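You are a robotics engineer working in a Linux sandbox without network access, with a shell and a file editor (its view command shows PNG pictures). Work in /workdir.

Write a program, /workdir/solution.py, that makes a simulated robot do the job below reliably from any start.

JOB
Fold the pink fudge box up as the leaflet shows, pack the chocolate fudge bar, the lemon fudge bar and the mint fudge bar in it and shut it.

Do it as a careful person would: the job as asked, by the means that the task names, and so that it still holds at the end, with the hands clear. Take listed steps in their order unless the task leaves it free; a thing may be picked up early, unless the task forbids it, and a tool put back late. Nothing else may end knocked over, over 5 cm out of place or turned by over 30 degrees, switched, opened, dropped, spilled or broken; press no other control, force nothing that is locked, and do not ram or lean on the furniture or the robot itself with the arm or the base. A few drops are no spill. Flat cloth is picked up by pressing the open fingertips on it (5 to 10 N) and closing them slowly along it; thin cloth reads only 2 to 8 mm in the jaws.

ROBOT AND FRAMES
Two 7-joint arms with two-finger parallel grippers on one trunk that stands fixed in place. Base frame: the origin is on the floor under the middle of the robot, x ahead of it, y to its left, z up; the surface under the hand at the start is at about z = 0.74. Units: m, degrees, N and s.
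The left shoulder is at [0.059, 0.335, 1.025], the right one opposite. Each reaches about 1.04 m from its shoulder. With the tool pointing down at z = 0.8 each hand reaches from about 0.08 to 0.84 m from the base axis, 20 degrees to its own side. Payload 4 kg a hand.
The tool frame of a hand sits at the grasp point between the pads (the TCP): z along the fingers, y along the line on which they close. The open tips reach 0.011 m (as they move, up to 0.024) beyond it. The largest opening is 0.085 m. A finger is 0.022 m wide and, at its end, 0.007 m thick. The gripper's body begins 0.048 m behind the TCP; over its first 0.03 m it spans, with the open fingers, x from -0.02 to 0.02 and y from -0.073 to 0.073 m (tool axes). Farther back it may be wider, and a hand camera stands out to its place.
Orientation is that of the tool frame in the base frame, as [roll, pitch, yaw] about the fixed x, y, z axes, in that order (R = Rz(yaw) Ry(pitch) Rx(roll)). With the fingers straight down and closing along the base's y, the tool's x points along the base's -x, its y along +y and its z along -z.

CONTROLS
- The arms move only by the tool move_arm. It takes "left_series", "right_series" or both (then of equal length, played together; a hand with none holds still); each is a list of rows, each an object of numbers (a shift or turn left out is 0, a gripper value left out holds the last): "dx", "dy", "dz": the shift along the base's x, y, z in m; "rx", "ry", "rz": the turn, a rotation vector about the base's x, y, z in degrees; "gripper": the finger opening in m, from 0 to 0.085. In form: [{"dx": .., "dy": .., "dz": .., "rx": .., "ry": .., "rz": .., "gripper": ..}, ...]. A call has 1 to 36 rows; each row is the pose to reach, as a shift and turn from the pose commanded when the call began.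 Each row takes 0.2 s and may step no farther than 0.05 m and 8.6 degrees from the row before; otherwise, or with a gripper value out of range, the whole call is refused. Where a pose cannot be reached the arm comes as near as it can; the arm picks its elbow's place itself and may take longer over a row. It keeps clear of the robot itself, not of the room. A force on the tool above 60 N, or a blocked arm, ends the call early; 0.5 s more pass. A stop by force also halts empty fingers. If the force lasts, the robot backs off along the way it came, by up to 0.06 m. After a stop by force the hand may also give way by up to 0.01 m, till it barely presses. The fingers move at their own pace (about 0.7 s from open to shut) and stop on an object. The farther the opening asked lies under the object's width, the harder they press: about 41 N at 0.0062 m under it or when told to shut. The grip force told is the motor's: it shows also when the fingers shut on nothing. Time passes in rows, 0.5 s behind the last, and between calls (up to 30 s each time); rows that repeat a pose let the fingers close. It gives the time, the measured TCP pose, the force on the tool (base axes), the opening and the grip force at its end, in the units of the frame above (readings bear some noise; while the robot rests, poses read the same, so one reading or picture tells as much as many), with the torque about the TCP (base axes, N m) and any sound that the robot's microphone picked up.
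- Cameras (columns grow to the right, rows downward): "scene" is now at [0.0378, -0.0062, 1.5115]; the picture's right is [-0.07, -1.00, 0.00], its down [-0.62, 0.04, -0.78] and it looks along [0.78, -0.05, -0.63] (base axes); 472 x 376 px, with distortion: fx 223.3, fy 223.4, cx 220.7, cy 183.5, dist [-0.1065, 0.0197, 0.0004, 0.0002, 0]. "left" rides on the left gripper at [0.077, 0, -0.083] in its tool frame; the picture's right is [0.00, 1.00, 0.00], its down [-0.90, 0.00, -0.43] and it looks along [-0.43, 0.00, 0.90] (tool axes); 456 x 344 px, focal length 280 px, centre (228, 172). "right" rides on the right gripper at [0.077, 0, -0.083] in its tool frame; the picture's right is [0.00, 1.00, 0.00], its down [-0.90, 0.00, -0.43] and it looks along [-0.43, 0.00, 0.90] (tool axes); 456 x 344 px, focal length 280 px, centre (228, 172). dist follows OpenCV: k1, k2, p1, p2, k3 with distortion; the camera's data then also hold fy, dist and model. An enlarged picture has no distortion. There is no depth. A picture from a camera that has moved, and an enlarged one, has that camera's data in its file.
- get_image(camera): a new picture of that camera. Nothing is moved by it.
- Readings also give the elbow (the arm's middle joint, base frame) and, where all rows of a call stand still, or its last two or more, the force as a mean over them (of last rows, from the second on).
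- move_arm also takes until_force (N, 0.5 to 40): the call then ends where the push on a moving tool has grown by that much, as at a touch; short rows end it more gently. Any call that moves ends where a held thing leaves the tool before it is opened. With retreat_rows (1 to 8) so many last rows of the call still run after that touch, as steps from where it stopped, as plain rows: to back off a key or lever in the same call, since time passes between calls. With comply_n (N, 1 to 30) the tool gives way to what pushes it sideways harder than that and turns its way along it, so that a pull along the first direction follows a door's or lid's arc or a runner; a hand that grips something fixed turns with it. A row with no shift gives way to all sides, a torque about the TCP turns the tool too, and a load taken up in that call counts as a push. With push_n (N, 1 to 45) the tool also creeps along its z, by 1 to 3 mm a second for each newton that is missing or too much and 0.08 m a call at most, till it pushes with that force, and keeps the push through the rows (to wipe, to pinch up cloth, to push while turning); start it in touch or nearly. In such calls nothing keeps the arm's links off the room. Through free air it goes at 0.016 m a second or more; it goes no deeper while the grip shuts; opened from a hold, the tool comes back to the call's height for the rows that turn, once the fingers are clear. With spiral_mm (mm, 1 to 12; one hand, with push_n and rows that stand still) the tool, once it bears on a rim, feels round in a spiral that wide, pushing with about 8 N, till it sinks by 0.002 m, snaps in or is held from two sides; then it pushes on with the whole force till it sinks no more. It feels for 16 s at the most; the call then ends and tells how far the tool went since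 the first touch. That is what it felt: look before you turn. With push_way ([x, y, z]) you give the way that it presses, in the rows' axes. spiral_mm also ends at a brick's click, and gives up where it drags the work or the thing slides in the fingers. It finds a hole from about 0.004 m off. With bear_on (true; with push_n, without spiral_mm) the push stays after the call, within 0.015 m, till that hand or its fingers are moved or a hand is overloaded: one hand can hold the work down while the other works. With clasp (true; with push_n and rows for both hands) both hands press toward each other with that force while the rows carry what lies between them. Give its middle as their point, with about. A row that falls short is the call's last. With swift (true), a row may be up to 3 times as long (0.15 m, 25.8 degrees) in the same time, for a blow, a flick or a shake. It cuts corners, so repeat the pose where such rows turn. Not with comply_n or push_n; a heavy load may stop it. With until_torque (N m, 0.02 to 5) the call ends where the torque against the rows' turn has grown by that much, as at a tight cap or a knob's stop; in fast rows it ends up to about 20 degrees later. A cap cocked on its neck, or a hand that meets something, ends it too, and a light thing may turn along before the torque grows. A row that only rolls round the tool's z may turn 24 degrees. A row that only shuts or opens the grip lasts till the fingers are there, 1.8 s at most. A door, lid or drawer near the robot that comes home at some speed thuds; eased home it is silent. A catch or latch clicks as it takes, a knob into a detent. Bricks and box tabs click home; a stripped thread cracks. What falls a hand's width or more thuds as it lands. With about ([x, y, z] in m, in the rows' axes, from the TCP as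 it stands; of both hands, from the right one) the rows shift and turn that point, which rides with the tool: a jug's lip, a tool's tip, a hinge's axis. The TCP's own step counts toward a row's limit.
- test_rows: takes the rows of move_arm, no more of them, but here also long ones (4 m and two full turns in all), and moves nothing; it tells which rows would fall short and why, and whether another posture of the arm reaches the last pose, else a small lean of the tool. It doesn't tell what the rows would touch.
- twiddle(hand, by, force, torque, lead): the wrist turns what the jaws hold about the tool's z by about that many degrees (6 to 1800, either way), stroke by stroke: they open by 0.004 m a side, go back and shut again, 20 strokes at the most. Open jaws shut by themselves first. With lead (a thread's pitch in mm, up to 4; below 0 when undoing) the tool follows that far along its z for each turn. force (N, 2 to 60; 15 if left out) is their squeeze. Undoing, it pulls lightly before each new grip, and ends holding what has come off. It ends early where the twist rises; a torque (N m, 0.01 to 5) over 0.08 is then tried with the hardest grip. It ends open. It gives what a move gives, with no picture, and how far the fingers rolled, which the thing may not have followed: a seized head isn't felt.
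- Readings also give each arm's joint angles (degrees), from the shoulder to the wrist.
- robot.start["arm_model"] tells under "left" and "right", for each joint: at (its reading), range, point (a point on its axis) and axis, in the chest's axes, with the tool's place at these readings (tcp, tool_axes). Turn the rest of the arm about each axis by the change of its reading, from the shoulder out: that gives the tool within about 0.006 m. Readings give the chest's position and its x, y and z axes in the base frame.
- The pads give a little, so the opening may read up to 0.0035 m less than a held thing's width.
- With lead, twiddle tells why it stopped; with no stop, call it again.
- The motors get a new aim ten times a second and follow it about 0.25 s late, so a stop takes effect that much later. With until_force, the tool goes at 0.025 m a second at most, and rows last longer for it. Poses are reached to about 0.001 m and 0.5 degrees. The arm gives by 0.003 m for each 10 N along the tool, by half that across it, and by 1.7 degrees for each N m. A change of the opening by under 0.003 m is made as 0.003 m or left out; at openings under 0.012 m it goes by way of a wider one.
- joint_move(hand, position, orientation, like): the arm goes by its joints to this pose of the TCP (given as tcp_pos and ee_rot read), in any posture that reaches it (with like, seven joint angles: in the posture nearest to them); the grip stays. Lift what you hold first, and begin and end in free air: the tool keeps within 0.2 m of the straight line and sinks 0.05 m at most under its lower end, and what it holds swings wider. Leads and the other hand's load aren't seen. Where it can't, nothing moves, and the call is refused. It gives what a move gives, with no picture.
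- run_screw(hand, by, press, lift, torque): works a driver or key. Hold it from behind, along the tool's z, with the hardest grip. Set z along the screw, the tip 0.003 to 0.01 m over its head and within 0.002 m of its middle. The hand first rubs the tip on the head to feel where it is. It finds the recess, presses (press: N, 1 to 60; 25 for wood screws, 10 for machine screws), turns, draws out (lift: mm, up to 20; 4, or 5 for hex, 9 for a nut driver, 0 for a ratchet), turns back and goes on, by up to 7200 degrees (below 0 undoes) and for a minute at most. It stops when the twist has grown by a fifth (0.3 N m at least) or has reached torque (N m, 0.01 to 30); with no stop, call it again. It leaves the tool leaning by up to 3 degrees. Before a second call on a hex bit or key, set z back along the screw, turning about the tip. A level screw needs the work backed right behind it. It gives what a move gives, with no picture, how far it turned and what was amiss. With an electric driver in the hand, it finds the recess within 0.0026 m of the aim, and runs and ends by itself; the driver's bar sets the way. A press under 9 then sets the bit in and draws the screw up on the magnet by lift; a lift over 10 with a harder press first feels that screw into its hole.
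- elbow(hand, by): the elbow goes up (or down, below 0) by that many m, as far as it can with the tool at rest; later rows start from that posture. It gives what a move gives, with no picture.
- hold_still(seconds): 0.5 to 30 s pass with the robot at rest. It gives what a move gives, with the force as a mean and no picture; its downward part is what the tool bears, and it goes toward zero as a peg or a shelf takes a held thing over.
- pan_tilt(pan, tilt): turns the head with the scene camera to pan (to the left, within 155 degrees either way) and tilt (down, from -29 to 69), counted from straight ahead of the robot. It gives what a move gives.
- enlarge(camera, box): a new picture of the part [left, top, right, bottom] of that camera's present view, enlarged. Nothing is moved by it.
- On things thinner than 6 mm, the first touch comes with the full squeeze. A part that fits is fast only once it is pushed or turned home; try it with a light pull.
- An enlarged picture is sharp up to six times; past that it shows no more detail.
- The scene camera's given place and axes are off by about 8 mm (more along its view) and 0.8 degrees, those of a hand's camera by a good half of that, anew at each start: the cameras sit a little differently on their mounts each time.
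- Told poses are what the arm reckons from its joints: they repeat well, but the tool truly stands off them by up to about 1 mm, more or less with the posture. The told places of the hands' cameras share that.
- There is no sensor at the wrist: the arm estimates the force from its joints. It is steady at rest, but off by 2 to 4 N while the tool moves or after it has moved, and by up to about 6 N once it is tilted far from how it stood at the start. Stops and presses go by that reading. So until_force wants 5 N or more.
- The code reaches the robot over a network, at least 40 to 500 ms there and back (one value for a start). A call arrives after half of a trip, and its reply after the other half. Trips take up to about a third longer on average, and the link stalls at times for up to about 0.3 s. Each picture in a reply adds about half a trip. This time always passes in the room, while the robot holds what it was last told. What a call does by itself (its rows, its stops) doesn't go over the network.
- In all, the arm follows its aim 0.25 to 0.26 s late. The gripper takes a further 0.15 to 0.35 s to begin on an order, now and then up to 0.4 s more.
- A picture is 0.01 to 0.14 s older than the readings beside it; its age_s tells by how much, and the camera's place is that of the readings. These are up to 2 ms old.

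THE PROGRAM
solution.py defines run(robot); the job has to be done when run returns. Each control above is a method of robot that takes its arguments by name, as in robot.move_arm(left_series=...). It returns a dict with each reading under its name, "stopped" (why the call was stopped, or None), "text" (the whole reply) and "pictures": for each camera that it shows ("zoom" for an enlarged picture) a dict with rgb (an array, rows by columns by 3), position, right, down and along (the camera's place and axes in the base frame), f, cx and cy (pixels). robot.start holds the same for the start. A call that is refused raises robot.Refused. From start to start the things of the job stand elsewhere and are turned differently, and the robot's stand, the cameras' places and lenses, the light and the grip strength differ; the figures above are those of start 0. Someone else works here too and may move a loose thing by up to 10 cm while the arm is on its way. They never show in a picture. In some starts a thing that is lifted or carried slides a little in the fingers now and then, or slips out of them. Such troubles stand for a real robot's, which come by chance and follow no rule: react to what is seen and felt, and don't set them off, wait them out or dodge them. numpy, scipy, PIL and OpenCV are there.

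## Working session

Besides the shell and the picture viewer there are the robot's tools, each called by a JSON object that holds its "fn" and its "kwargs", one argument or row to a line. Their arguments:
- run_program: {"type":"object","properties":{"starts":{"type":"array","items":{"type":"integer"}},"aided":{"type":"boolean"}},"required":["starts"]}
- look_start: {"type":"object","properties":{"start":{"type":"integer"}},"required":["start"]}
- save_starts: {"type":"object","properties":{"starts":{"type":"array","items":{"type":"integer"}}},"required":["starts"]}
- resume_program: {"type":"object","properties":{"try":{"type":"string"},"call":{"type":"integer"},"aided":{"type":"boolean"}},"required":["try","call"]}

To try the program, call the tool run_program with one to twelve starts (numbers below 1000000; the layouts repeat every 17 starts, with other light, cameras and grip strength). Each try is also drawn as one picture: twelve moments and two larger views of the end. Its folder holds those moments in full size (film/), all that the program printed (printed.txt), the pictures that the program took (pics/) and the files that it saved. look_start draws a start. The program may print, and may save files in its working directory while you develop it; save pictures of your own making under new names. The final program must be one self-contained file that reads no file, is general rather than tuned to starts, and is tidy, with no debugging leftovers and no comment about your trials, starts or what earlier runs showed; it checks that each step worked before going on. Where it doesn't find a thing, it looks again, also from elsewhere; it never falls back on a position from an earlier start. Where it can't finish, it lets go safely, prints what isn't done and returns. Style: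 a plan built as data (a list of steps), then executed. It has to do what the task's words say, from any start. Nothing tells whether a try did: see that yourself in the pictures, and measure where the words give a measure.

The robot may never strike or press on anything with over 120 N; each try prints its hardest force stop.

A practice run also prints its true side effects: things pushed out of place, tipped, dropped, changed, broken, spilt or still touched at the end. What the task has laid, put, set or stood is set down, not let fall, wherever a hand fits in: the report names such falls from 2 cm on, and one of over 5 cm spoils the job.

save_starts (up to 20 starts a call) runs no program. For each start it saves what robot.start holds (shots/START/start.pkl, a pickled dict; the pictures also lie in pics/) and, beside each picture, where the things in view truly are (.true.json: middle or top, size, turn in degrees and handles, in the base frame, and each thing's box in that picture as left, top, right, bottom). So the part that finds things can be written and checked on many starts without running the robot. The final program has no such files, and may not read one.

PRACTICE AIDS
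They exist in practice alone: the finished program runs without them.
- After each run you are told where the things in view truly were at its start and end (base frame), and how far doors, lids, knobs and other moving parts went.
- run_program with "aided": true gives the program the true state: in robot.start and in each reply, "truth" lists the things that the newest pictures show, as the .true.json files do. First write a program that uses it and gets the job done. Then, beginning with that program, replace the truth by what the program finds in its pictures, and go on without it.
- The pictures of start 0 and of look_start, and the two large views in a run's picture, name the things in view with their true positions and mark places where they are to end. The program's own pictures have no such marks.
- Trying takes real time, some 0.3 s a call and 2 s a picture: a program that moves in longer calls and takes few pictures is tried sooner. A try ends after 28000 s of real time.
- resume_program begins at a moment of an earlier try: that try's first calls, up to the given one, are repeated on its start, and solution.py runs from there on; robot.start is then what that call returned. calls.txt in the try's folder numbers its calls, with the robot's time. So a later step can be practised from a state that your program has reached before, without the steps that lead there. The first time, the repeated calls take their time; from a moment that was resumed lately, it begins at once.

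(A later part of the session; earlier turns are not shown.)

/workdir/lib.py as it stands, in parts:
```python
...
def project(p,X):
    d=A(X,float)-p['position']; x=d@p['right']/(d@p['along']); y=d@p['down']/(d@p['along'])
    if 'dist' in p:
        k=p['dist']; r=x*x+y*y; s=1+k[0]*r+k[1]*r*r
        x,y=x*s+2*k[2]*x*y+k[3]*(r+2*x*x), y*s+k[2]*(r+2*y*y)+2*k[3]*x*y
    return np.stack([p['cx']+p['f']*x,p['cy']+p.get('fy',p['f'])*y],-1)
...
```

{"fn": "resume_program", "kwargs": {
  "try": "runs/013_start0",
  "call": 4,
  "aided": true
}}

```text
start 0: the program ran to its end; ended at 122 s after 26 calls; force stops 0; side effects: fudge box is still touched; picture: runs/018_start0/film.png
truly, at the start (base frame, m): pink fudge box middle [0.633, 0.13, 0.741], turned 179.0 degrees; chocolate fudge bar middle [0.792, 0.218, 0.753], turned -78.0 degrees; pink fudge box inside top [0.633, 0.128, 0.743], turned 179.0 degrees; lemon fudge bar middle [0.806, 0.066, 0.753], turned -89.0 degrees; mint fudge bar middle [0.816, -0.294, 0.753], turned 15.0 degrees; pink fudge box right lid wing middle [0.531, -0.09, 0.741], turned to 0.0 degrees (shut 90.0, open 0.0); pink fudge box lid flap middle [0.626, -0.192, 0.741], turned to 0.0 degrees (shut 90.0, open 0.0); pink fudge box lid middle [0.628, -0.089, 0.741], turned to 0.0 degrees (shut 90.0, open 0.0); pink fudge box right front ear middle [0.528, 0.245, 0.741], turned to -0.0 degrees (shut 90.0, open 0.0); pink fudge box right side middle [0.525, 0.132, 0.741], turned to -0.0 degrees (shut 90.0, open 0.0); pink fudge box right back ear middle [0.523, 0.021, 0.741], turned to 0.0 degrees (shut 90.0, open 0.0); pink fudge box front wall middle [0.635, 0.242, 0.741], turned to -0.0 degrees (shut 90.0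, open 0.0); cake pillar middle [0.53, -0.395, 0.767], turned -90.0 degrees; pink fudge box wall top middle [0.636, 0.271, 0.741], turned to -0.0 degrees (shut 90.0, open 0.0); cake pillar middle [0.598, -0.395, 0.767], turned -90.0 degrees; pink fudge box inner wall middle [0.636, 0.3, 0.741], turned to -0.0 degrees (shut 90.0, open 0.0)
truly, at the end (base frame, m): pink fudge box middle [0.635, 0.13, 0.741], turned 179.0 degrees; chocolate fudge bar middle [0.792, 0.218, 0.753], turned -78.0 degrees; pink fudge box inside top [0.635, 0.128, 0.743], turned 179.0 degrees; lemon fudge bar middle [0.806, 0.066, 0.753], turned -89.0 degrees; mint fudge bar middle [0.816, -0.294, 0.753], turned 15.0 degrees; pink fudge box right side middle [0.549, 0.131, 0.767], turned to 79.7 degrees (shut 90.0, open 0.0); pink fudge box front wall middle [0.636, 0.242, 0.742], turned to 0.0 degrees (shut 90.0, open 0.0); pink fudge box left side middle [0.742, 0.129, 0.742], turned to 0.1 degrees (shut 90.0, open 0.0); pink fudge box wall top middle [0.636, 0.271, 0.742], turned to -0.0 degrees (shut 90.0, open 0.0); pink fudge box right back ear middle [0.547, 0.019, 0.767], turned to -0.1 degrees (shut 90.0, open 0.0); pink fudge box left front ear middle [0.743, 0.241, 0.742], turned to 0.0 degrees (shut 90.0, open 0.0); pink fudge box right front ear middle [0.55, 0.243, 0.767], turned to -0.0 degrees (shut 90.0, open 0.0); pink fudge box inner wall middle [0.636, 0.3, 0.742], turned to -0.0 degrees (shut 90.0, open 0.0); pink fudge box back wall middle [0.633, 0.018, 0.741], turned to 0.1 degrees (shut 90.0, open 0.0); pink fudge box left back ear middle [0.74, 0.017, 0.742], turned to 0.1 degrees (shut 90.0, open 0.0); pink fudge box right lid wing middle [0.535, -0.092, 0.742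], turned to -0.0 degrees (shut 90.0, open 0.0)
truly, parts that move: pink fudge box right lid wing turns from 90 (shut) to 0 (open) degrees: 0 at the start, 0 to 0 on the way, -0 at the end; pink fudge box lid flap turns from 90 (shut) to 0 (open) degrees: 0 at the start, 0 to 0 on the way, 0 at the end; pink fudge box lid turns from 90 (shut) to 0 (open) degrees: 0 at the start, 0 to 0 on the way, 0 at the end; pink fudge box right front ear turns from 90 (shut) to 0 (open) degrees: -0 at the start, -0 to -0 on the way, -0 at the end; pink fudge box right side turns from 90 (shut) to 0 (open) degrees: -0 at the start, -0 to 134 on the way, 79.7 at the end; pink fudge box right back ear turns from 90 (shut) to 0 (open) degrees: 0 at the start, -0.1 to 0 on the way, -0.1 at the end; pink fudge box front wall turns from 90 (shut) to 0 (open) degrees: -0 at the start, -0 to -0 on the way, 0 at the end; pink fudge box wall top turns from 90 (shut) to 0 (open) degrees: -0 at the start, -0 to -0 on the way, -0 at the end
pre [139.6  20.5 100. ] [ 0.4 -1.4 -2.1] L [-2.9 -1.7 29.2] [0.633, 0.13, 0.741] 179.0 0 [0.0, 0.0]
  turn {'right': [29.2, 56.0, -41.5, 63.0, 35.3, 72.7, 111.6]}
down [140.5  19.7   0.4] [-0.   0.9  0. ] L [-2.8 -1.6 29.4] [0.633, 0.13, 0.741] 179.0 0 [0.0, 0.0]
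edge [132.8  19.6   0.4] [15.5  3.4  5.1] L [-3.5 -1.7 28.9] [0.633, 0.13, 0.741] 179.0 0 [0.0, 0.0]
48 [120.9  20.2  29.7] [18.5  6.4  2.3] L [-6.4 -2.  25.8] [0.635, 0.13, 0.741] 179.0 0 [35.0, 0.0]
90 [84.3 19.  40.9] [ 4.9 -1.8  1.2] L [-5.9 -2.1 26.4] [0.635, 0.13, 0.741] 179.0 0 [85.9, 0.0]
132 [56.1 19.1 31.9] [ 3.3 -1.3  1.5] L [-5.9 -2.1 26.6] [0.635, 0.13, 0.741] 179.0 0 [129.4, 0.0]
rel 0 [140.   20.7  39.5] [-0.1 -3.1 -1.1] L [-5.5 -2.2 26.8] [0.635, 0.13, 0.741] 179.0 0 [65.5, 0.0]
held [54.8 20.  30.5] [ 3.  -1.6  1.7] L [-5.7 -2.2 26.5] [0.635, 0.13, 0.741] 179.0 0 [132.9, 0.0]
rel 5 [139.9  20.7  40.3] [-0.8 -1.  -0.7] L [-5.3 -2.2 27.1] [0.635, 0.13, 0.741] 179.0 0 [77.4, 0.0]
held [54.6 19.8 30.5] [4.6 0.5 0.2] L [-5.3 -2.1 26.7] [0.635, 0.13, 0.741] 179.0 0 [132.8, 0.0]
rel 10 [139.6  20.2  40.4] [-1.5 -0.6 -0.4] L [-5.1 -2.1 27.1] [0.635, 0.13, 0.741] 179.0 0 [78.9, 0.0]
held [54.8 20.2 30.6] [ 2.2 -0.5  0.9] L [-5.1 -2.1 26.7] [0.635, 0.13, 0.741] 179.0 0 [133.0, 0.0]
rel 20 [139.3  20.8  40. ] [-1.1 -1.1 -1.3] L [-4.9 -2.2 26.8] [0.635, 0.13, 0.741] 179.0 0 [79.1, 0.0]
held [54.4 19.7 29.9] [ 2.8 -2.2  1.4] L [-4.9 -2.2 26.9] [0.635, 0.13, 0.741] 179.0 0 [134.0, -0.0]
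rel 30 [139.5  20.3  40.3] [-0.8 -0.6 -2.4] L [-4.6 -2.3 27.1] [0.635, 0.13, 0.741] 179.0 0 [79.7, -0.0]
```

```bash
cd /workdir; ls; cat lib.py; cat solution.py
```

```text
__pycache__
lib.py
mont.py
pics
runs
shots
solution.py
start0
v
import numpy as np, cv2
from scipy.spatial.transform import Rotation as Rot
np.set_printoptions(precision=4, suppress=True, linewidth=200)
A=np.array
def unit(v): v=A(v,float); return v/np.linalg.norm(v)
def Rz(a): return Rot.from_euler('z',a,degrees=True).as_matrix()
def Rx(a): return Rot.from_euler('x',a,degrees=True).as_matrix()
def Ry(a): return Rot.from_euler('y',a,degrees=True).as_matrix()
def reach(w):
    lat=0.0376-(0.085-w)/2
    return 0.011+(np.sqrt(0.05715**2-lat**2)-0.04304)*0.013/0.0141
def frame(z,x):
    z=unit(z); x=A(x,float); x=unit(x-z*(x@z)); return np.c_[x,np.cross(z,x),z]
def extra(r): return ' | '.join(l for l in r['text'].split('\n') if not l.startswith(('time_s','left_','right_','chest','head','left joints','right joints')))
class Rob:
    strict=True
    def __init__(s,robot):
        s.r=robot; s.last=robot.start; s.p={}; s.R={}; s.g={}; s.T={}; s.n=0
        for h in ('left','right'):
            s.sync(h); s.g[h]=s.last[h+'_grip_width']
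        s.note(s.last)
    def note(s,r):
        for t in r.get('truth',[]): s.T[t['name'].replace('pink fudge ','').replace('box ','')]=t
    def pos(s,h): return A(s.last[h+'_tcp_pos'])
    def rot(s,h): return Rot.from_euler('xyz',s.last[h+'_ee_rot'],degrees=True).as_matrix()
    def force(s,h): return A(s.last[h+'_force'])
    def sync(s,h): s.p[h]=s.pos(h); s.R[h]=s.rot(h)
    def call(s,name,**kw):
        r=getattr(s.r,name)(**kw); s.n+=1
        if 'left_tcp_pos' in r: s.last=r
        s.note(r); return r
    def go(s,left=None,right=None,step=0.04,astep=8.0,**kw):
        """each: list of (p,R,g); lists of equal length"""
        W={h:w for h,w in (('left',left),('right',right)) if w is not None}
        W={h:(w if isinstance(w,list) else [w]) for h,w in W.items()}
        n=max(len(w) for w in W.values())
        cur={h:(s.p[h],s.R[h],s.g[h]) for h in W}; rows={h:[] for h in W}
        for i in range(n):
            tg={}; k=1
            for h,w in W.items():
                t=w[min(i,len(w)-1)]
                t=tuple(cur[h][j] if (j>=len(t) or t[j] is None) else t[j] for j in range(3)); t=(A(t[0],float),t[1],t[2])
                rv=Rot.from_matrix(t[1]@cur[h][1].T).as_rotvec(); tg[h]=(t,rv)
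                k=max(k,int(np.ceil(np.linalg.norm(t[0]-cur[h][0])/step-1e-6)),int(np.ceil(np.degrees(np.linalg.norm(rv))/astep-1e-6)))
            for h,(t,rv) in tg.items():
                c=cur[h]
                for j in range(1,k+1):
                    f=j/k; rows[h].append((c[0]+(t[0]-c[0])*f,Rot.from_rotvec(rv*f).as_matrix()@c[1],t[2]))
                cur[h]=t
        N=len(next(iter(rows.values())))
        for a in range(0,N,36):
            args={}
            for h in W:
                L=[]
                for p,R,g in rows[h][a:a+36]:
                    d=p-s.p[h]; rv=Rot.from_matrix(R@s.R[h].T).as_rotvec(degrees=True)
                    L.append(dict(dx=d[0],dy=d[1],dz=d[2],rx=rv[0],ry=rv[1],rz=rv[2],gripper=float(np.clip(g,0,0.085))))
                args[h+'_series']=[{k:float(v) for k,v in l.items()} for l in L]
            r=s.call('move_arm',**args,**kw)
            for h in W: s.p[h],s.R[h],s.g[h]=rows[h][min(a+35,N-1)]
            if r['stopped']:
                print('  STOP',r['stopped'][:70])
                for h in W: s.sync(h)
                break
            if 'push_n' in kw:
                for h in W: s.sync(h)
            for h in W:
                e=np.linalg.norm(s.pos(h)-s.p[h])
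                if 'out of reach' in r['text'] or 'short by' in r['text'] or e>0.03:
                    print('  OFF',h,s.pos(h)-s.p[h],extra(r))
                    if s.strict and e>0.01: raise RuntimeError('short')
        return r
    def test(s,**W):
        args={}
        for h,w in W.items():
            L=[]
            for p,R,g in (w if isinstance(w,list) else [w]):
                d=p-s.p[h]; rv=Rot.from_matrix(R@s.R[h].T).as_rotvec(degrees=True)
                L.append({k:float(v) for k,v in dict(dx=d[0],dy=d[1],dz=d[2],rx=rv[0],ry=rv[1],rz=rv[2],gripper=g).items()})
            args[h+'_series']=L
        return s.call('test_rows',**args)
    def mv(s,h,w,**kw): return s.go(**{h:w},**kw)
    def pic(s,cam,name=None,box=None):
        r=s.call('get_image',camera=cam) if box is None else s.call('enlarge',camera=cam,box=[int(b) for b in box])
        p=next(iter(r['pictures'].values()))
        if name: cv2.imwrite(name+'.png',p['rgb'][:,:,::-1])
        return p
    def ang(s,tag=''):
        tr={t['name'].replace('pink fudge ','').replace('box ',''):t for t in s.last.get('truth',[])}
        b=tr.get('box')
        print(f'[{s.n}] t={s.last["time_s"]:.0f}',tag,{n:t['now'] for n,t in tr.items() if 'now' in t and abs(t['now'])>0.6}, b and (b['centre'],b['yaw'],b['tilt']),'F',s.force('left'),s.force('right'))
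def project(p,X):
    d=A(X,float)-p['position']; x=d@p['right']/(d@p['along']); y=d@p['down']/(d@p['along'])
    if 'dist' in p:
        k=p['dist']; r=x*x+y*y; s=1+k[0]*r+k[1]*r*r
        x,y=x*s+2*k[2]*x*y+k[3]*(r+2*x*x), y*s+k[2]*(r+2*y*y)+2*k[3]*x*y
    return np.stack([p['cx']+p['f']*x,p['cy']+p.get('fy',p['f'])*y],-1)
def zoom(b,X,name=None,half=60,cam='scene'):
    if not hasattr(b,'scene'): b.scene=b.pic('scene')
    u,v=project(b.scene,X)
    return b.pic('scene',name,[max(0,u-half),max(0,v-half*.8),min(472,u+half),min(376,v+half*.8)])
def tipose(tip,z,x,g):
    R=frame(z,x); return (A(tip)-R[:,2]*reach(g),R,g)
def sd(a): return np.sin(np.radians(a))
def cd(a): return np.cos(np.radians(a))
class Arm:
    def __init__(s,start,h):
        m=start['arm_model'][h]; C=A(start['chest axes']).T; o=A(start['chest position'])
        s.h=h; s.at=A(m['at']); s.lim=A(m['range']); s.pt=A(m['point'])@C.T+o; s.ax=A([unit(a) for a in A(m['axis'])@C.T])
        s.tcp=C@A(m['tcp'])+o; U,_,V=np.linalg.svd(C@A(m['tool_axes']).T); s.R0=U@V
    def fk(s,q):
        R=np.eye(3); t=np.zeros(3); P=[];X=[]
        Rs=Rot.from_rotvec(s.ax*np.radians(A(q)-s.at)[:,None]).as_matrix()
        for i in range(7):
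            P.append(R@s.pt[i]+t); X.append(R@s.ax[i])
            t=t+R@(s.pt[i]-Rs[i]@s.pt[i]); R=R@Rs[i]
        return R@s.tcp+t,R@s.R0,A(P),A(X)
    def ik(s,p,R,q0,it=60,pull=None):
        q=A(q0,float).copy()
        for k in range(it):
            a,Ra,P,X=s.fk(q); e=np.r_[p-a,0.3*Rot.from_matrix(R@Ra.T).as_rotvec()]
            J=np.r_[np.cross(X,a-P).T,0.3*X.T]; Ji=J.T@np.linalg.inv(J@J.T+1e-4*np.eye(6)); d=Ji@e
            if pull is not None and k<it-8: d=d+(np.eye(7)-Ji@J)@np.radians(pull(q,P))
            elif np.linalg.norm(e)<1e-5: break
            d=d*min(1,0.4/max(1e-9,np.abs(d).max()))
            q=np.clip(q+np.degrees(d),s.lim[:,0]+1,s.lim[:,1]-1)
        return q,np.linalg.norm(e)
    def margin(s,q): return np.minimum(q-s.lim[:,0],s.lim[:,1]-q).min()
    def best(s,p,R):
        out=[]; home=A([-10,40,-45,80,25,70,0.])
        for j7 in (-150,-50,50,150):
            q0=home.copy(); q0[6]=j7
            q,e=s.ik(p,R,q0,pull=lambda q,P:0.3*(home-q)*A([1,1,1,0,.3,.3,0]))
            out.append((e>1e-3,-min(s.margin(q),30),np.abs(q-home)[:6].sum(),q))
        out.sort(key=lambda o:o[:3]); return out[0][3],not out[0][0]
def jmove(b,h,pose,like=None):
    if not hasattr(b,'arm'): b.arm={k:Arm(b.r.start,k) for k in ('left','right')}
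    p,R,g=pose
    if like is None: like,ok=b.arm[h].best(p,R)
    r=b.call('joint_move',hand=h,position=[float(v) for v in p],orientation=[float(v) for v in Rot.from_matrix(R).as_euler('xyz',degrees=True)],like=[float(v) for v in like])
    b.p[h]=A(p); b.R[h]=R
    print('  jmove',h,np.round(like),r[h+'_joint angles'],b.pos(h)-p,extra(r))
    if g is not None and abs(g-b.g[h])>0.001: b.mv(h,(None,None,g))
def turnpath(b,h,pose,n=12):
    if not hasattr(b,'arm'): b.arm={k:Arm(b.r.start,k) for k in ('left','right')}
    p,R,g=pose; q0=A(b.last[h+'_joint angles']); q1,ok=b.arm[h].best(p,R)
    R0=b.R[h]
    sw=Rot.align_vectors([R[:,2]],[R0[:,2]])[0]
    D=(sw.as_matrix()@R0).T@R; roll=np.degrees(np.arctan2(D[1,0],D[0,0]))
    sg=np.sign(b.arm[h].ax[6]@b.arm[h].R0[:,2]); want=(q1[6]-q0[6])*sg
    roll+=360*np.round((want-roll)/360)
    return [(b.p[h]+(p-b.p[h])*f,Rot.from_rotvec(sw.as_rotvec()*f).as_matrix()@R0@Rz(roll*f),g) for f in np.linspace(0,1,n+1)[1:]]
def turn(b,**W):
    r=b.go(**{h:turnpath(b,h,w) for h,w in W.items()})
    print('  turn',{h:b.last[h+'_joint angles'] for h in W})
import sys,os
sys.path.insert(0,'/workdir')
from lib import *
def run(robot):
    b=Rob(robot)
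    b.pic('scene')
    box=b.T['box']; c=A(box['centre']); c[2]=0.74; B=Rz(box['yaw'])
    W=lambda x,y,z: c+B@A([x,y,z])
    P=lambda tip,z,x,g=0: tipose(W(*tip),B@A(z),B@A(x),g)
    def st(tag): print(tag,np.round((B.T@(b.pos('right')-c)-[off,0,reach(g)])*1000,1),np.round(B.T@b.force('right'),1),'L',np.round(B.T@b.force('left'),1),b.T['box']['centre'],b.T['box']['yaw'],b.T['box']['tilt'],[b.T.get(n,{}).get('now') for n in ('right side','right front ear')])
    g=0.02; off=0.011
    R=lambda x,z: P(((x+off),0.02,z),[0,0,-1],[1,0,0],g)
    zl=[0,sd(35),-cd(35)]
    b.go(left=(b.p['left']+[0,0,0.02],))
    b.go(left=[P((-0.02,-0.02,0.02),zl,[0,-1,0]),P((-0.02,-0.02,0.008),zl,[0,-1,0])]); 
    b.go(left=P((-0.012,-0.02,0.008-0.02),zl,[0,-1,0]),step=0.005); st('pre')
    turn(b,right=R(0.145,0.1))
    z0=-0.0005
    b.go(right=[R(0.14,0.02),R(0.14,z0),R(0.14,z0)]); st('down')
    L=0.0516; h=0.0816
    def arc(a,r): return R(h+r*cd(a),z0+r*sd(a))
    b.go(right=arc(0,L-0.011),step=0.004); st('edge')
    b.go(right=[arc(a,L-0.011) for a in range(6,49,6)]); st('48')
    zoom(b,W(0.11,0.0,0.01),'f',half=45)
    b.go(right=[arc(a,L-0.011) for a in range(54,91,6)]); st('90')
    b.go(right=[arc(a,L-0.011) for a in range(96,136,6)]); st('132')
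    zoom(b,W(0.11,0.0,0.01),'g',half=45)
    for wait in (0,5,10,20,30):
        if wait: 
            b.go(right=[arc(a,L-0.011) for a in range(60,136,12)]); b.call('hold_still',seconds=wait); st('held')
        b.go(right=[arc(a,L-0.011) for a in range(132,50,-12)]+[R(0.14,0.04)]); st('rel %d'%wait)
```

View /workdir/start0/pics/000_scene.png

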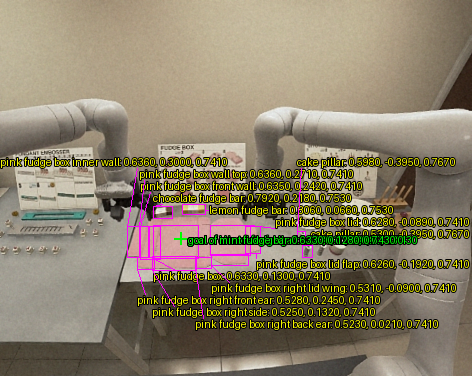

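```bash
cd /workdir; ls v pics; ls runs; for r in runs/00[1-4]*; do echo $r; ls $r $r/pics | head -40; done; cat shots/0/pics/000_scene.true.json | head -150
```

```text
pics:

v:
all0.png
all1.png
leaf.png
m.png
002_start10
003_start16
004_start16
005_start16
006_start16
007_start16
008_start16
009_start13
010_start0
011_start13
012_start13
013_start0
014_start0
015_start0
016_start0
017_start0
018_start0
runs/002_start10
runs/002_start10:
blank.png
calls.txt
film
film.png
leaf.png
leaf1.png
leaf2.png
leaf3.png
leaf4.png
pics
printed.txt
solution.py

runs/002_start10/pics:
000_left.json
000_left.png
000_right.json
000_right.png
000_scene.json
000_scene.png
001_zoom.json
001_zoom.png
002_zoom.json
002_zoom.png
003_zoom.json
003_zoom.png
004_zoom.json
004_zoom.png
005_zoom.json
005_zoom.png
006_zoom.json
006_zoom.png
runs/003_start16
runs/003_start16:
calls.txt
film
film.png
l0.png
pics
printed.txt
r0.png
r1.png
s1.png
solution.py

runs/003_start16/pics:
000_left.json
000_left.png
000_right.json
000_right.png
000_scene.json
000_scene.png
002_left.json
002_left.png
003_right.json
003_right.png
028_right.json
028_right.png
029_scene.json
029_scene.png
runs/004_start16
runs/004_start16:
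a20.png
a45.png
a70.png
a90.png
b20.png
b45.png
b70.png
b90.png
calls.txt
film
film.png
pics
printed.txt
solution.py

runs/004_start16/pics:
000_left.json
000_left.png
000_right.json
000_right.png
000_scene.json
000_scene.png
011_scene.json
011_scene.png
012_zoom.json
012_zoom.png
014_zoom.json
014_zoom.png
019_zoom.json
019_zoom.png
022_zoom.json
022_zoom.png
027_zoom.json
027_zoom.png
030_zoom.json
030_zoom.png
036_zoom.json
036_zoom.png
038_zoom.json
{"time_s": 0.0, "things": [{"name": "pink fudge box", "centre": [0.633, 0.13, 0.741], "size": [0.163, 0.173, 0.003], "yaw": 179.0, "tilt": 0, "foot_top_z": [0.74, 0.743], "box": [153, 225, 198, 258]}, {"name": "chocolate fudge bar", "centre": [0.792, 0.218, 0.753], "size": [0.105, 0.034, 0.026], "yaw": -78.0, "tilt": 0, "foot_top_z": [0.74, 0.766], "box": [153, 206, 172, 218]}, {"name": "pink fudge box inside", "top": [0.633, 0.128, 0.743], "size": [0.136, 0.136], "yaw": 179.0}, {"name": "lemon fudge bar", "centre": [0.806, 0.066, 0.753], "size": [0.105, 0.034, 0.026], "yaw": -89.0, "tilt": 0, "foot_top_z": [0.74, 0.766], "box": [182, 204, 205, 214]}, {"name": "mint fudge bar", "centre": [0.816, -0.294, 0.753], "size": [0.105, 0.034, 0.026], "yaw": 15.0, "tilt": 0, "foot_top_z": [0.74, 0.766]}, {"name": "pink fudge box right lid wing", "centre": [0.531, -0.09, 0.741], "handles": [[0.515, -0.102, 0.741]], "moves": "turns", "axis": [0.02, 1.0, 0.0], "pivot": [0.551, -0.088, 0.741], "now": 0.0, "shut_open": [90.0, 0.0], "box": [211, 254, 248, 265]}, {"name": "pink fudge box lid flap", "centre": [0.626, -0.192, 0.741], "handles": [[0.625, -0.206, 0.741]], "moves": "turns", "axis": [-1.0, 0.02, 0.0], "pivot": [0.626, -0.171, 0.741], "now": 0.0, "shut_open": [90.0, 0.0], "box": [245, 226, 260, 253]}, {"name": "pink fudge box lid",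 "centre": [0.628, -0.089, 0.741], "moves": "turns", "axis": [-1.0, 0.02, 0.0], "pivot": [0.63, -0.008, 0.741], "now": 0.0, "shut_open": [90.0, 0.0], "box": [210, 225, 250, 255]}, {"name": "pink fudge box right front ear", "centre": [0.528, 0.245, 0.741], "handles": [[0.533, 0.267, 0.741]], "moves": "turns", "axis": [1.0, -0.02, 0.0], "pivot": [0.527, 0.216, 0.741], "now": -0.0, "shut_open": [90.0, 0.0], "box": [137, 257, 154, 269]}, {"name": "pink fudge box right side", "centre": [0.525, 0.132, 0.741], "moves": "turns", "axis": [0.02, 1.0, 0.0], "pivot": [0.551, 0.132, 0.741], "now": -0.0, "shut_open": [90.0, 0.0], "box": [152, 256, 196, 270]}, {"name": "pink fudge box right back ear", "centre": [0.523, 0.021, 0.741], "handles": [[0.527, -0.001, 0.741]], "moves": "turns", "axis": [-1.0, 0.02, 0.0], "pivot": [0.523, 0.049, 0.741], "now": 0.0, "shut_open": [90.0, 0.0], "box": [195, 257, 211, 268]}, {"name": "pink fudge box front wall", "centre": [0.635, 0.242, 0.741], "moves": "turns", "axis": [1.0, -0.02, 0.0], "pivot": [0.634, 0.217, 0.741], "now": -0.0, "shut_open": [90.0, 0.0], "box": [140, 226, 160, 259]}, {"name": "cake pillar", "centre": [0.53, -0.395, 0.767], "size": [0.022, 0.022, 0.055], "yaw": -90.0, "tilt": 0, "foot_top_z": [0.74, 0.795], "box": [302, 245, 312, 257]}, {"name": "pink fudge box wall top", "centre": [0.636, 0.271, 0.741], "moves": "turns", "axis": [1.0, -0.02, 0.0], "pivot": [0.636, 0.268, 0.741], "now": -0.0, "shut_open": [90.0, 0.0], "box": [139, 226, 149, 257]}, {"name": "cake pillar", "centre": [0.598, -0.395, 0.767], "size": [0.022, 0.022, 0.055], "yaw": -90.0, "tilt": 0, "foot_top_z": [0.74, 0.795], "box": [297, 231, 305, 243]}, {"name": "pink fudge box inner wall", "centre": [0.636, 0.3, 0.741], "handles": [[0.637, 0.317, 0.741]], "moves":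 "turns", "axis": [1.0, -0.02, 0.0], "pivot": [0.636, 0.274, 0.741], "now": -0.0, "shut_open": [90.0, 0.0], "box": [127, 226, 148, 257]}]}
```

View /workdir/v/leaf.png

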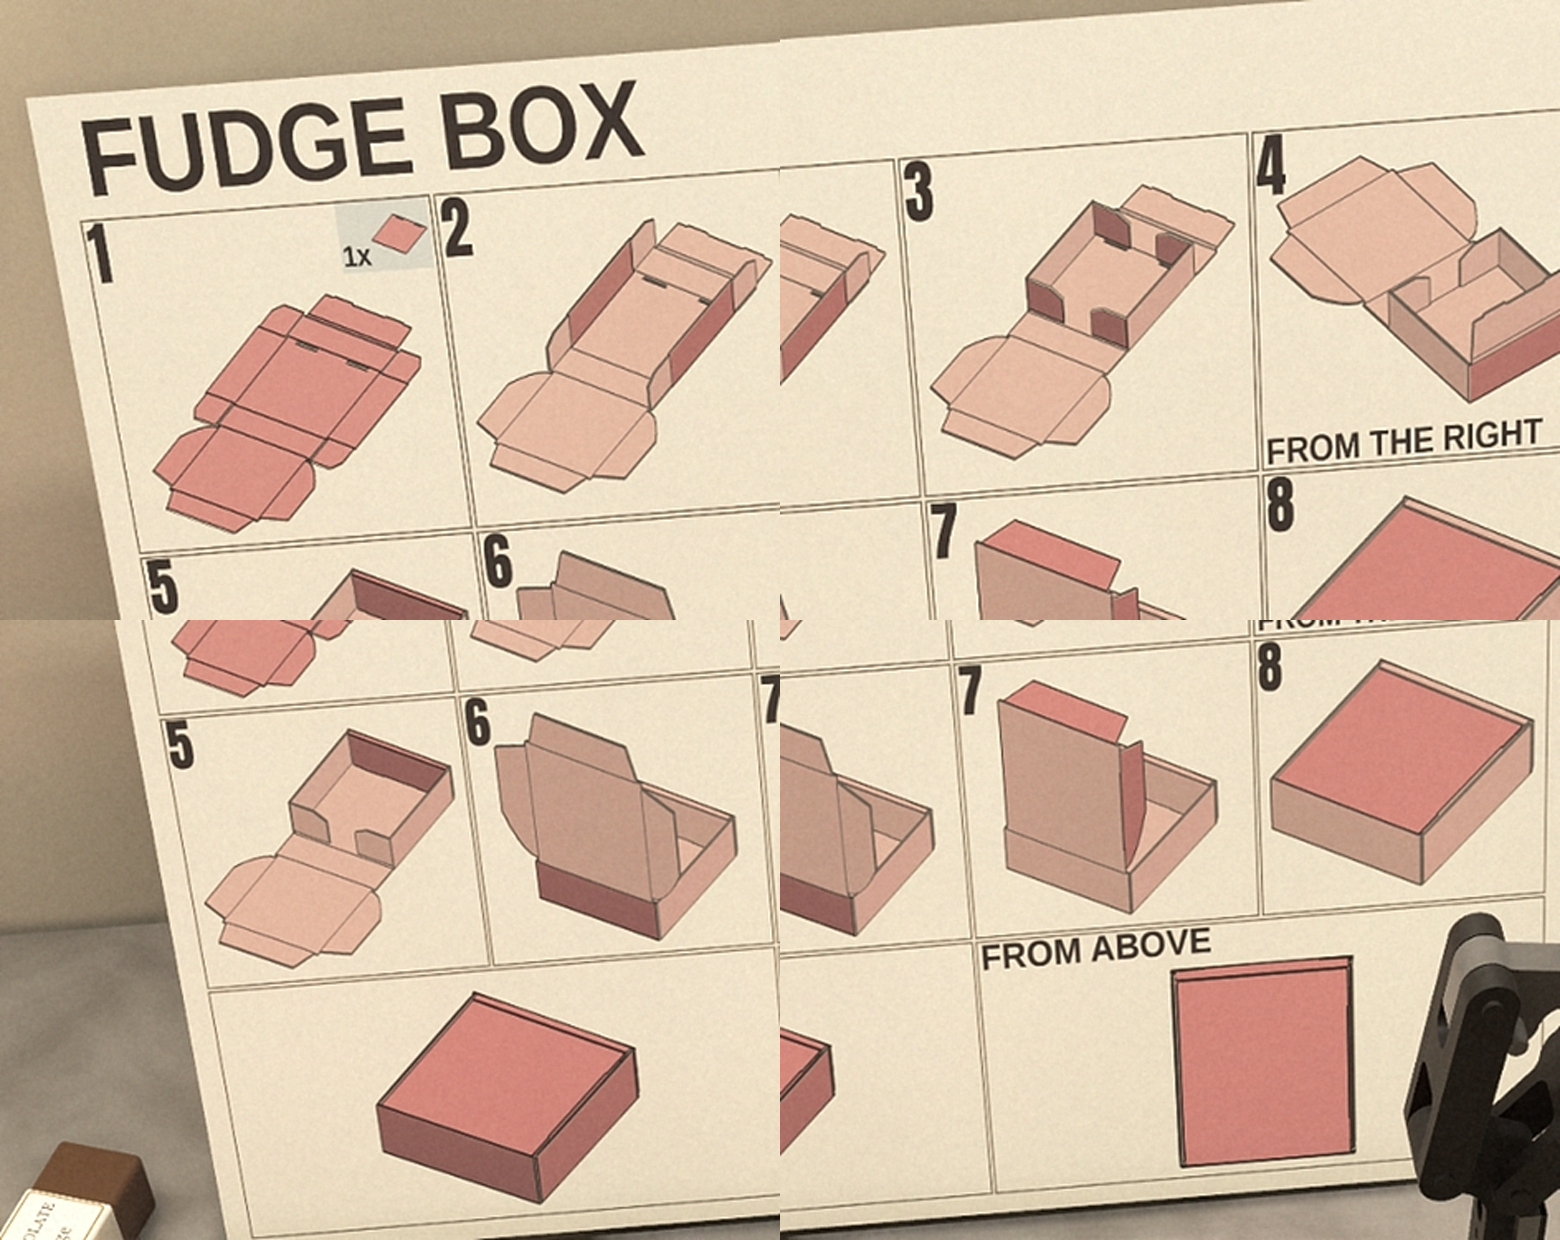

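```bash
cd /workdir; python3 -c "
import cv2,numpy as np
a=[cv2.imread('runs/003_start16/'+n+'.png') for n in ('l0','r0','r1','s1')]
print([x.shape for x in a])
a=[cv2.resize(x,(684,516)) for x in a]
cv2.imwrite('v/m.png',np.vstack([np.hstack(a[:2]),np.hstack(a[2:])]))"; cat mont.py
```

```text
[(344, 456, 3), (344, 456, 3), (344, 456, 3), (376, 472, 3)]
import sys,cv2,numpy as np,glob
# usage: mont.py run name1 name2 ... -> v/m.png
d=sorted(glob.glob('runs/%s*'%sys.argv[1]))[-1] if sys.argv[1]!='.' else sorted(glob.glob('runs/*'))[-1]
fs=[]
for n in sys.argv[2:]: fs+=sorted(glob.glob(f'{d}/{n}.png'))
nc=2 if len(fs)<=4 else 3 if len(fs)<=9 else 4
w=600 if nc==2 else 456 if nc==3 else 380; h=int(w*.77)
ims=[]
for f in fs:
    im=cv2.resize(cv2.imread(f),(w,h),interpolation=cv2.INTER_CUBIC); cv2.putText(im,f.split('/')[-1][:-4],(5,18),0,0.55,(255,0,0),2); ims.append(im)
while len(ims)%nc: ims.append(np.zeros_like(ims[0]))
cv2.imwrite('v/m.png',np.vstack([np.hstack(ims[i:i+nc]) for i in range(0,len(ims),nc)]))
print(d,len(fs))
```

View /workdir/v/m.png

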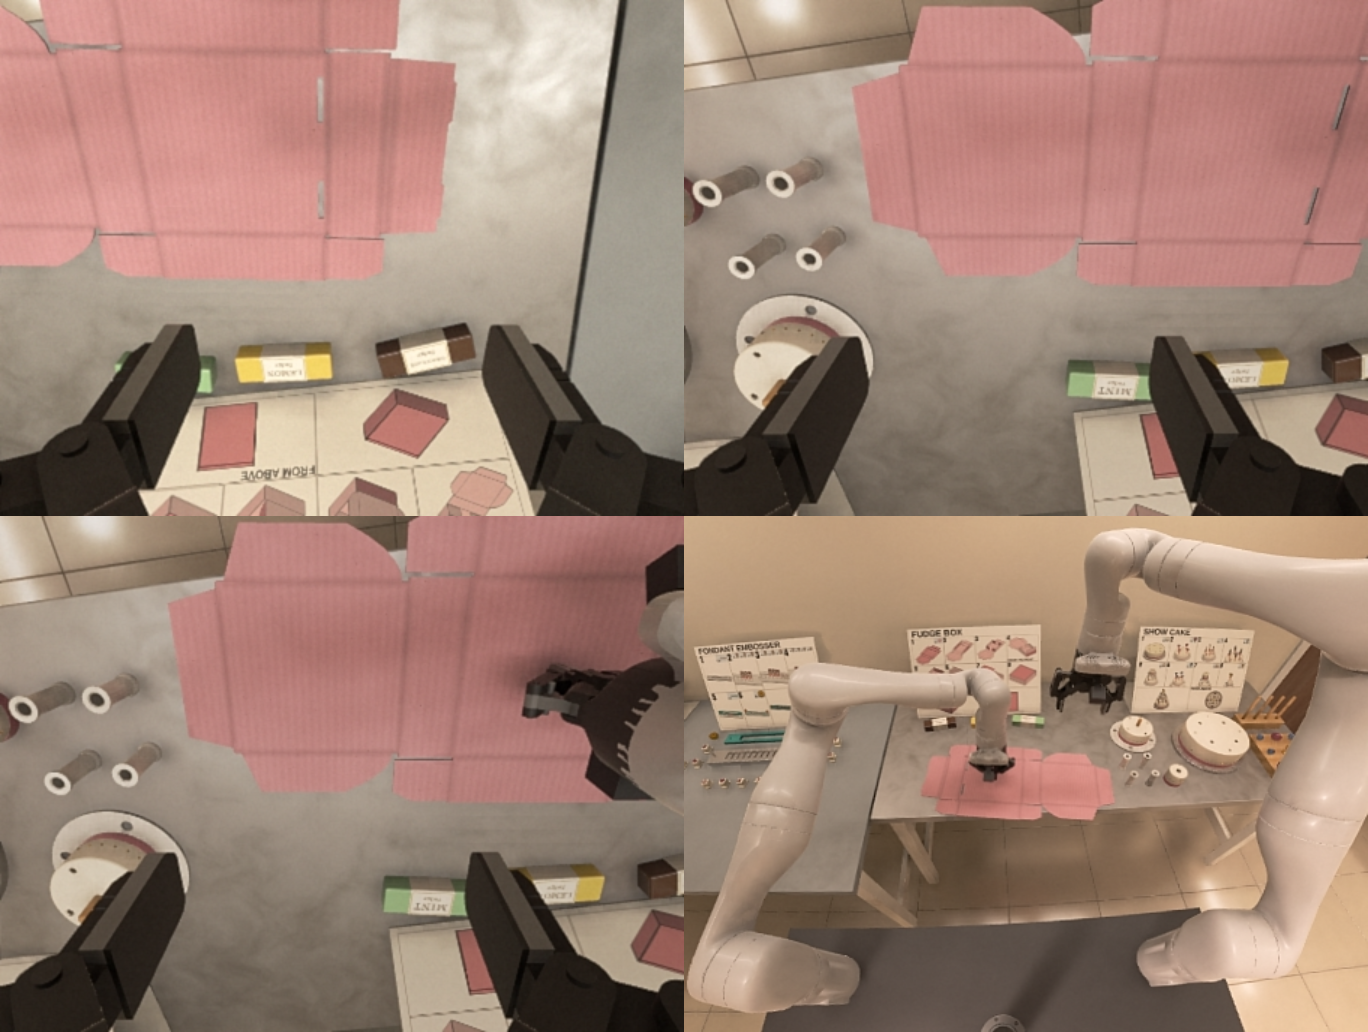

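```bash
cd /workdir; cat runs/003_start16/pics/002_left.json; echo; cat > rect.py <<'E'
import sys,json,pickle; from lib import *
def load(f):
    j=json.load(open(f+'.json')); j['rgb']=cv2.imread(f+'.png')
    for k in ('position','right','down','along'): j[k]=A(j[k])
    return j
def rect(p,c,yaw,z=0.743,s=2500,x0=-.16,x1=.16,y0=-.22,y1=.36):
    ys=np.arange(y0,y1,1/s); xs=np.arange(x0,x1,1/s)
    Y,X=np.meshgrid(ys,xs); P=np.stack([X,Y,0*X],-1)@Rz(yaw).T+[c[0],c[1],z]
    uv=project(p,P).astype(np.float32); im=cv2.remap(p['rgb'],uv[...,0],uv[...,1],cv2.INTER_CUBIC)
    return im
if __name__=='__main__':
    t=[t for t in json.load(open('shots/16/pics/000_scene.true.json'))['things'] if t['name']=='pink fudge box'][0]
    out=[]
    for f in ('002_left','003_right'):
        im=rect(load('runs/003_start16/pics/'+f),t['centre'],t['yaw'])
        for y in np.arange(-.22,.36,.02):
            u=int(round((y+.22)*2500)); cv2.line(im,(u,0),(u,800),(0,120,0),1); cv2.putText(im,'%d'%round(y*1000),(u+2,12),0,.4,(255,0,0))
        for x in np.arange(-.16,.16,.02):
            u=int(round((x+.16)*2500)); cv2.line(im,(0,u),(1450,u),(0,120,0),1); cv2.putText(im,'%d'%round(x*1000),(2,u+12),0,.4,(255,0,0))
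        out.append(im)
    cv2.imwrite('v/m.png',np.vstack(out))
E
python3 rect.py
```

```text
{"position": [0.5071, 0.1048, 1.1239], "right": [0.1183, 0.993, -0.0011], "down": [0.8979, -0.1064, 0.4272], "along": [0.424, -0.0515, -0.9042], "f": 279.8, "cx": 228.0, "cy": 172.0, "age_s": 0.106}
```

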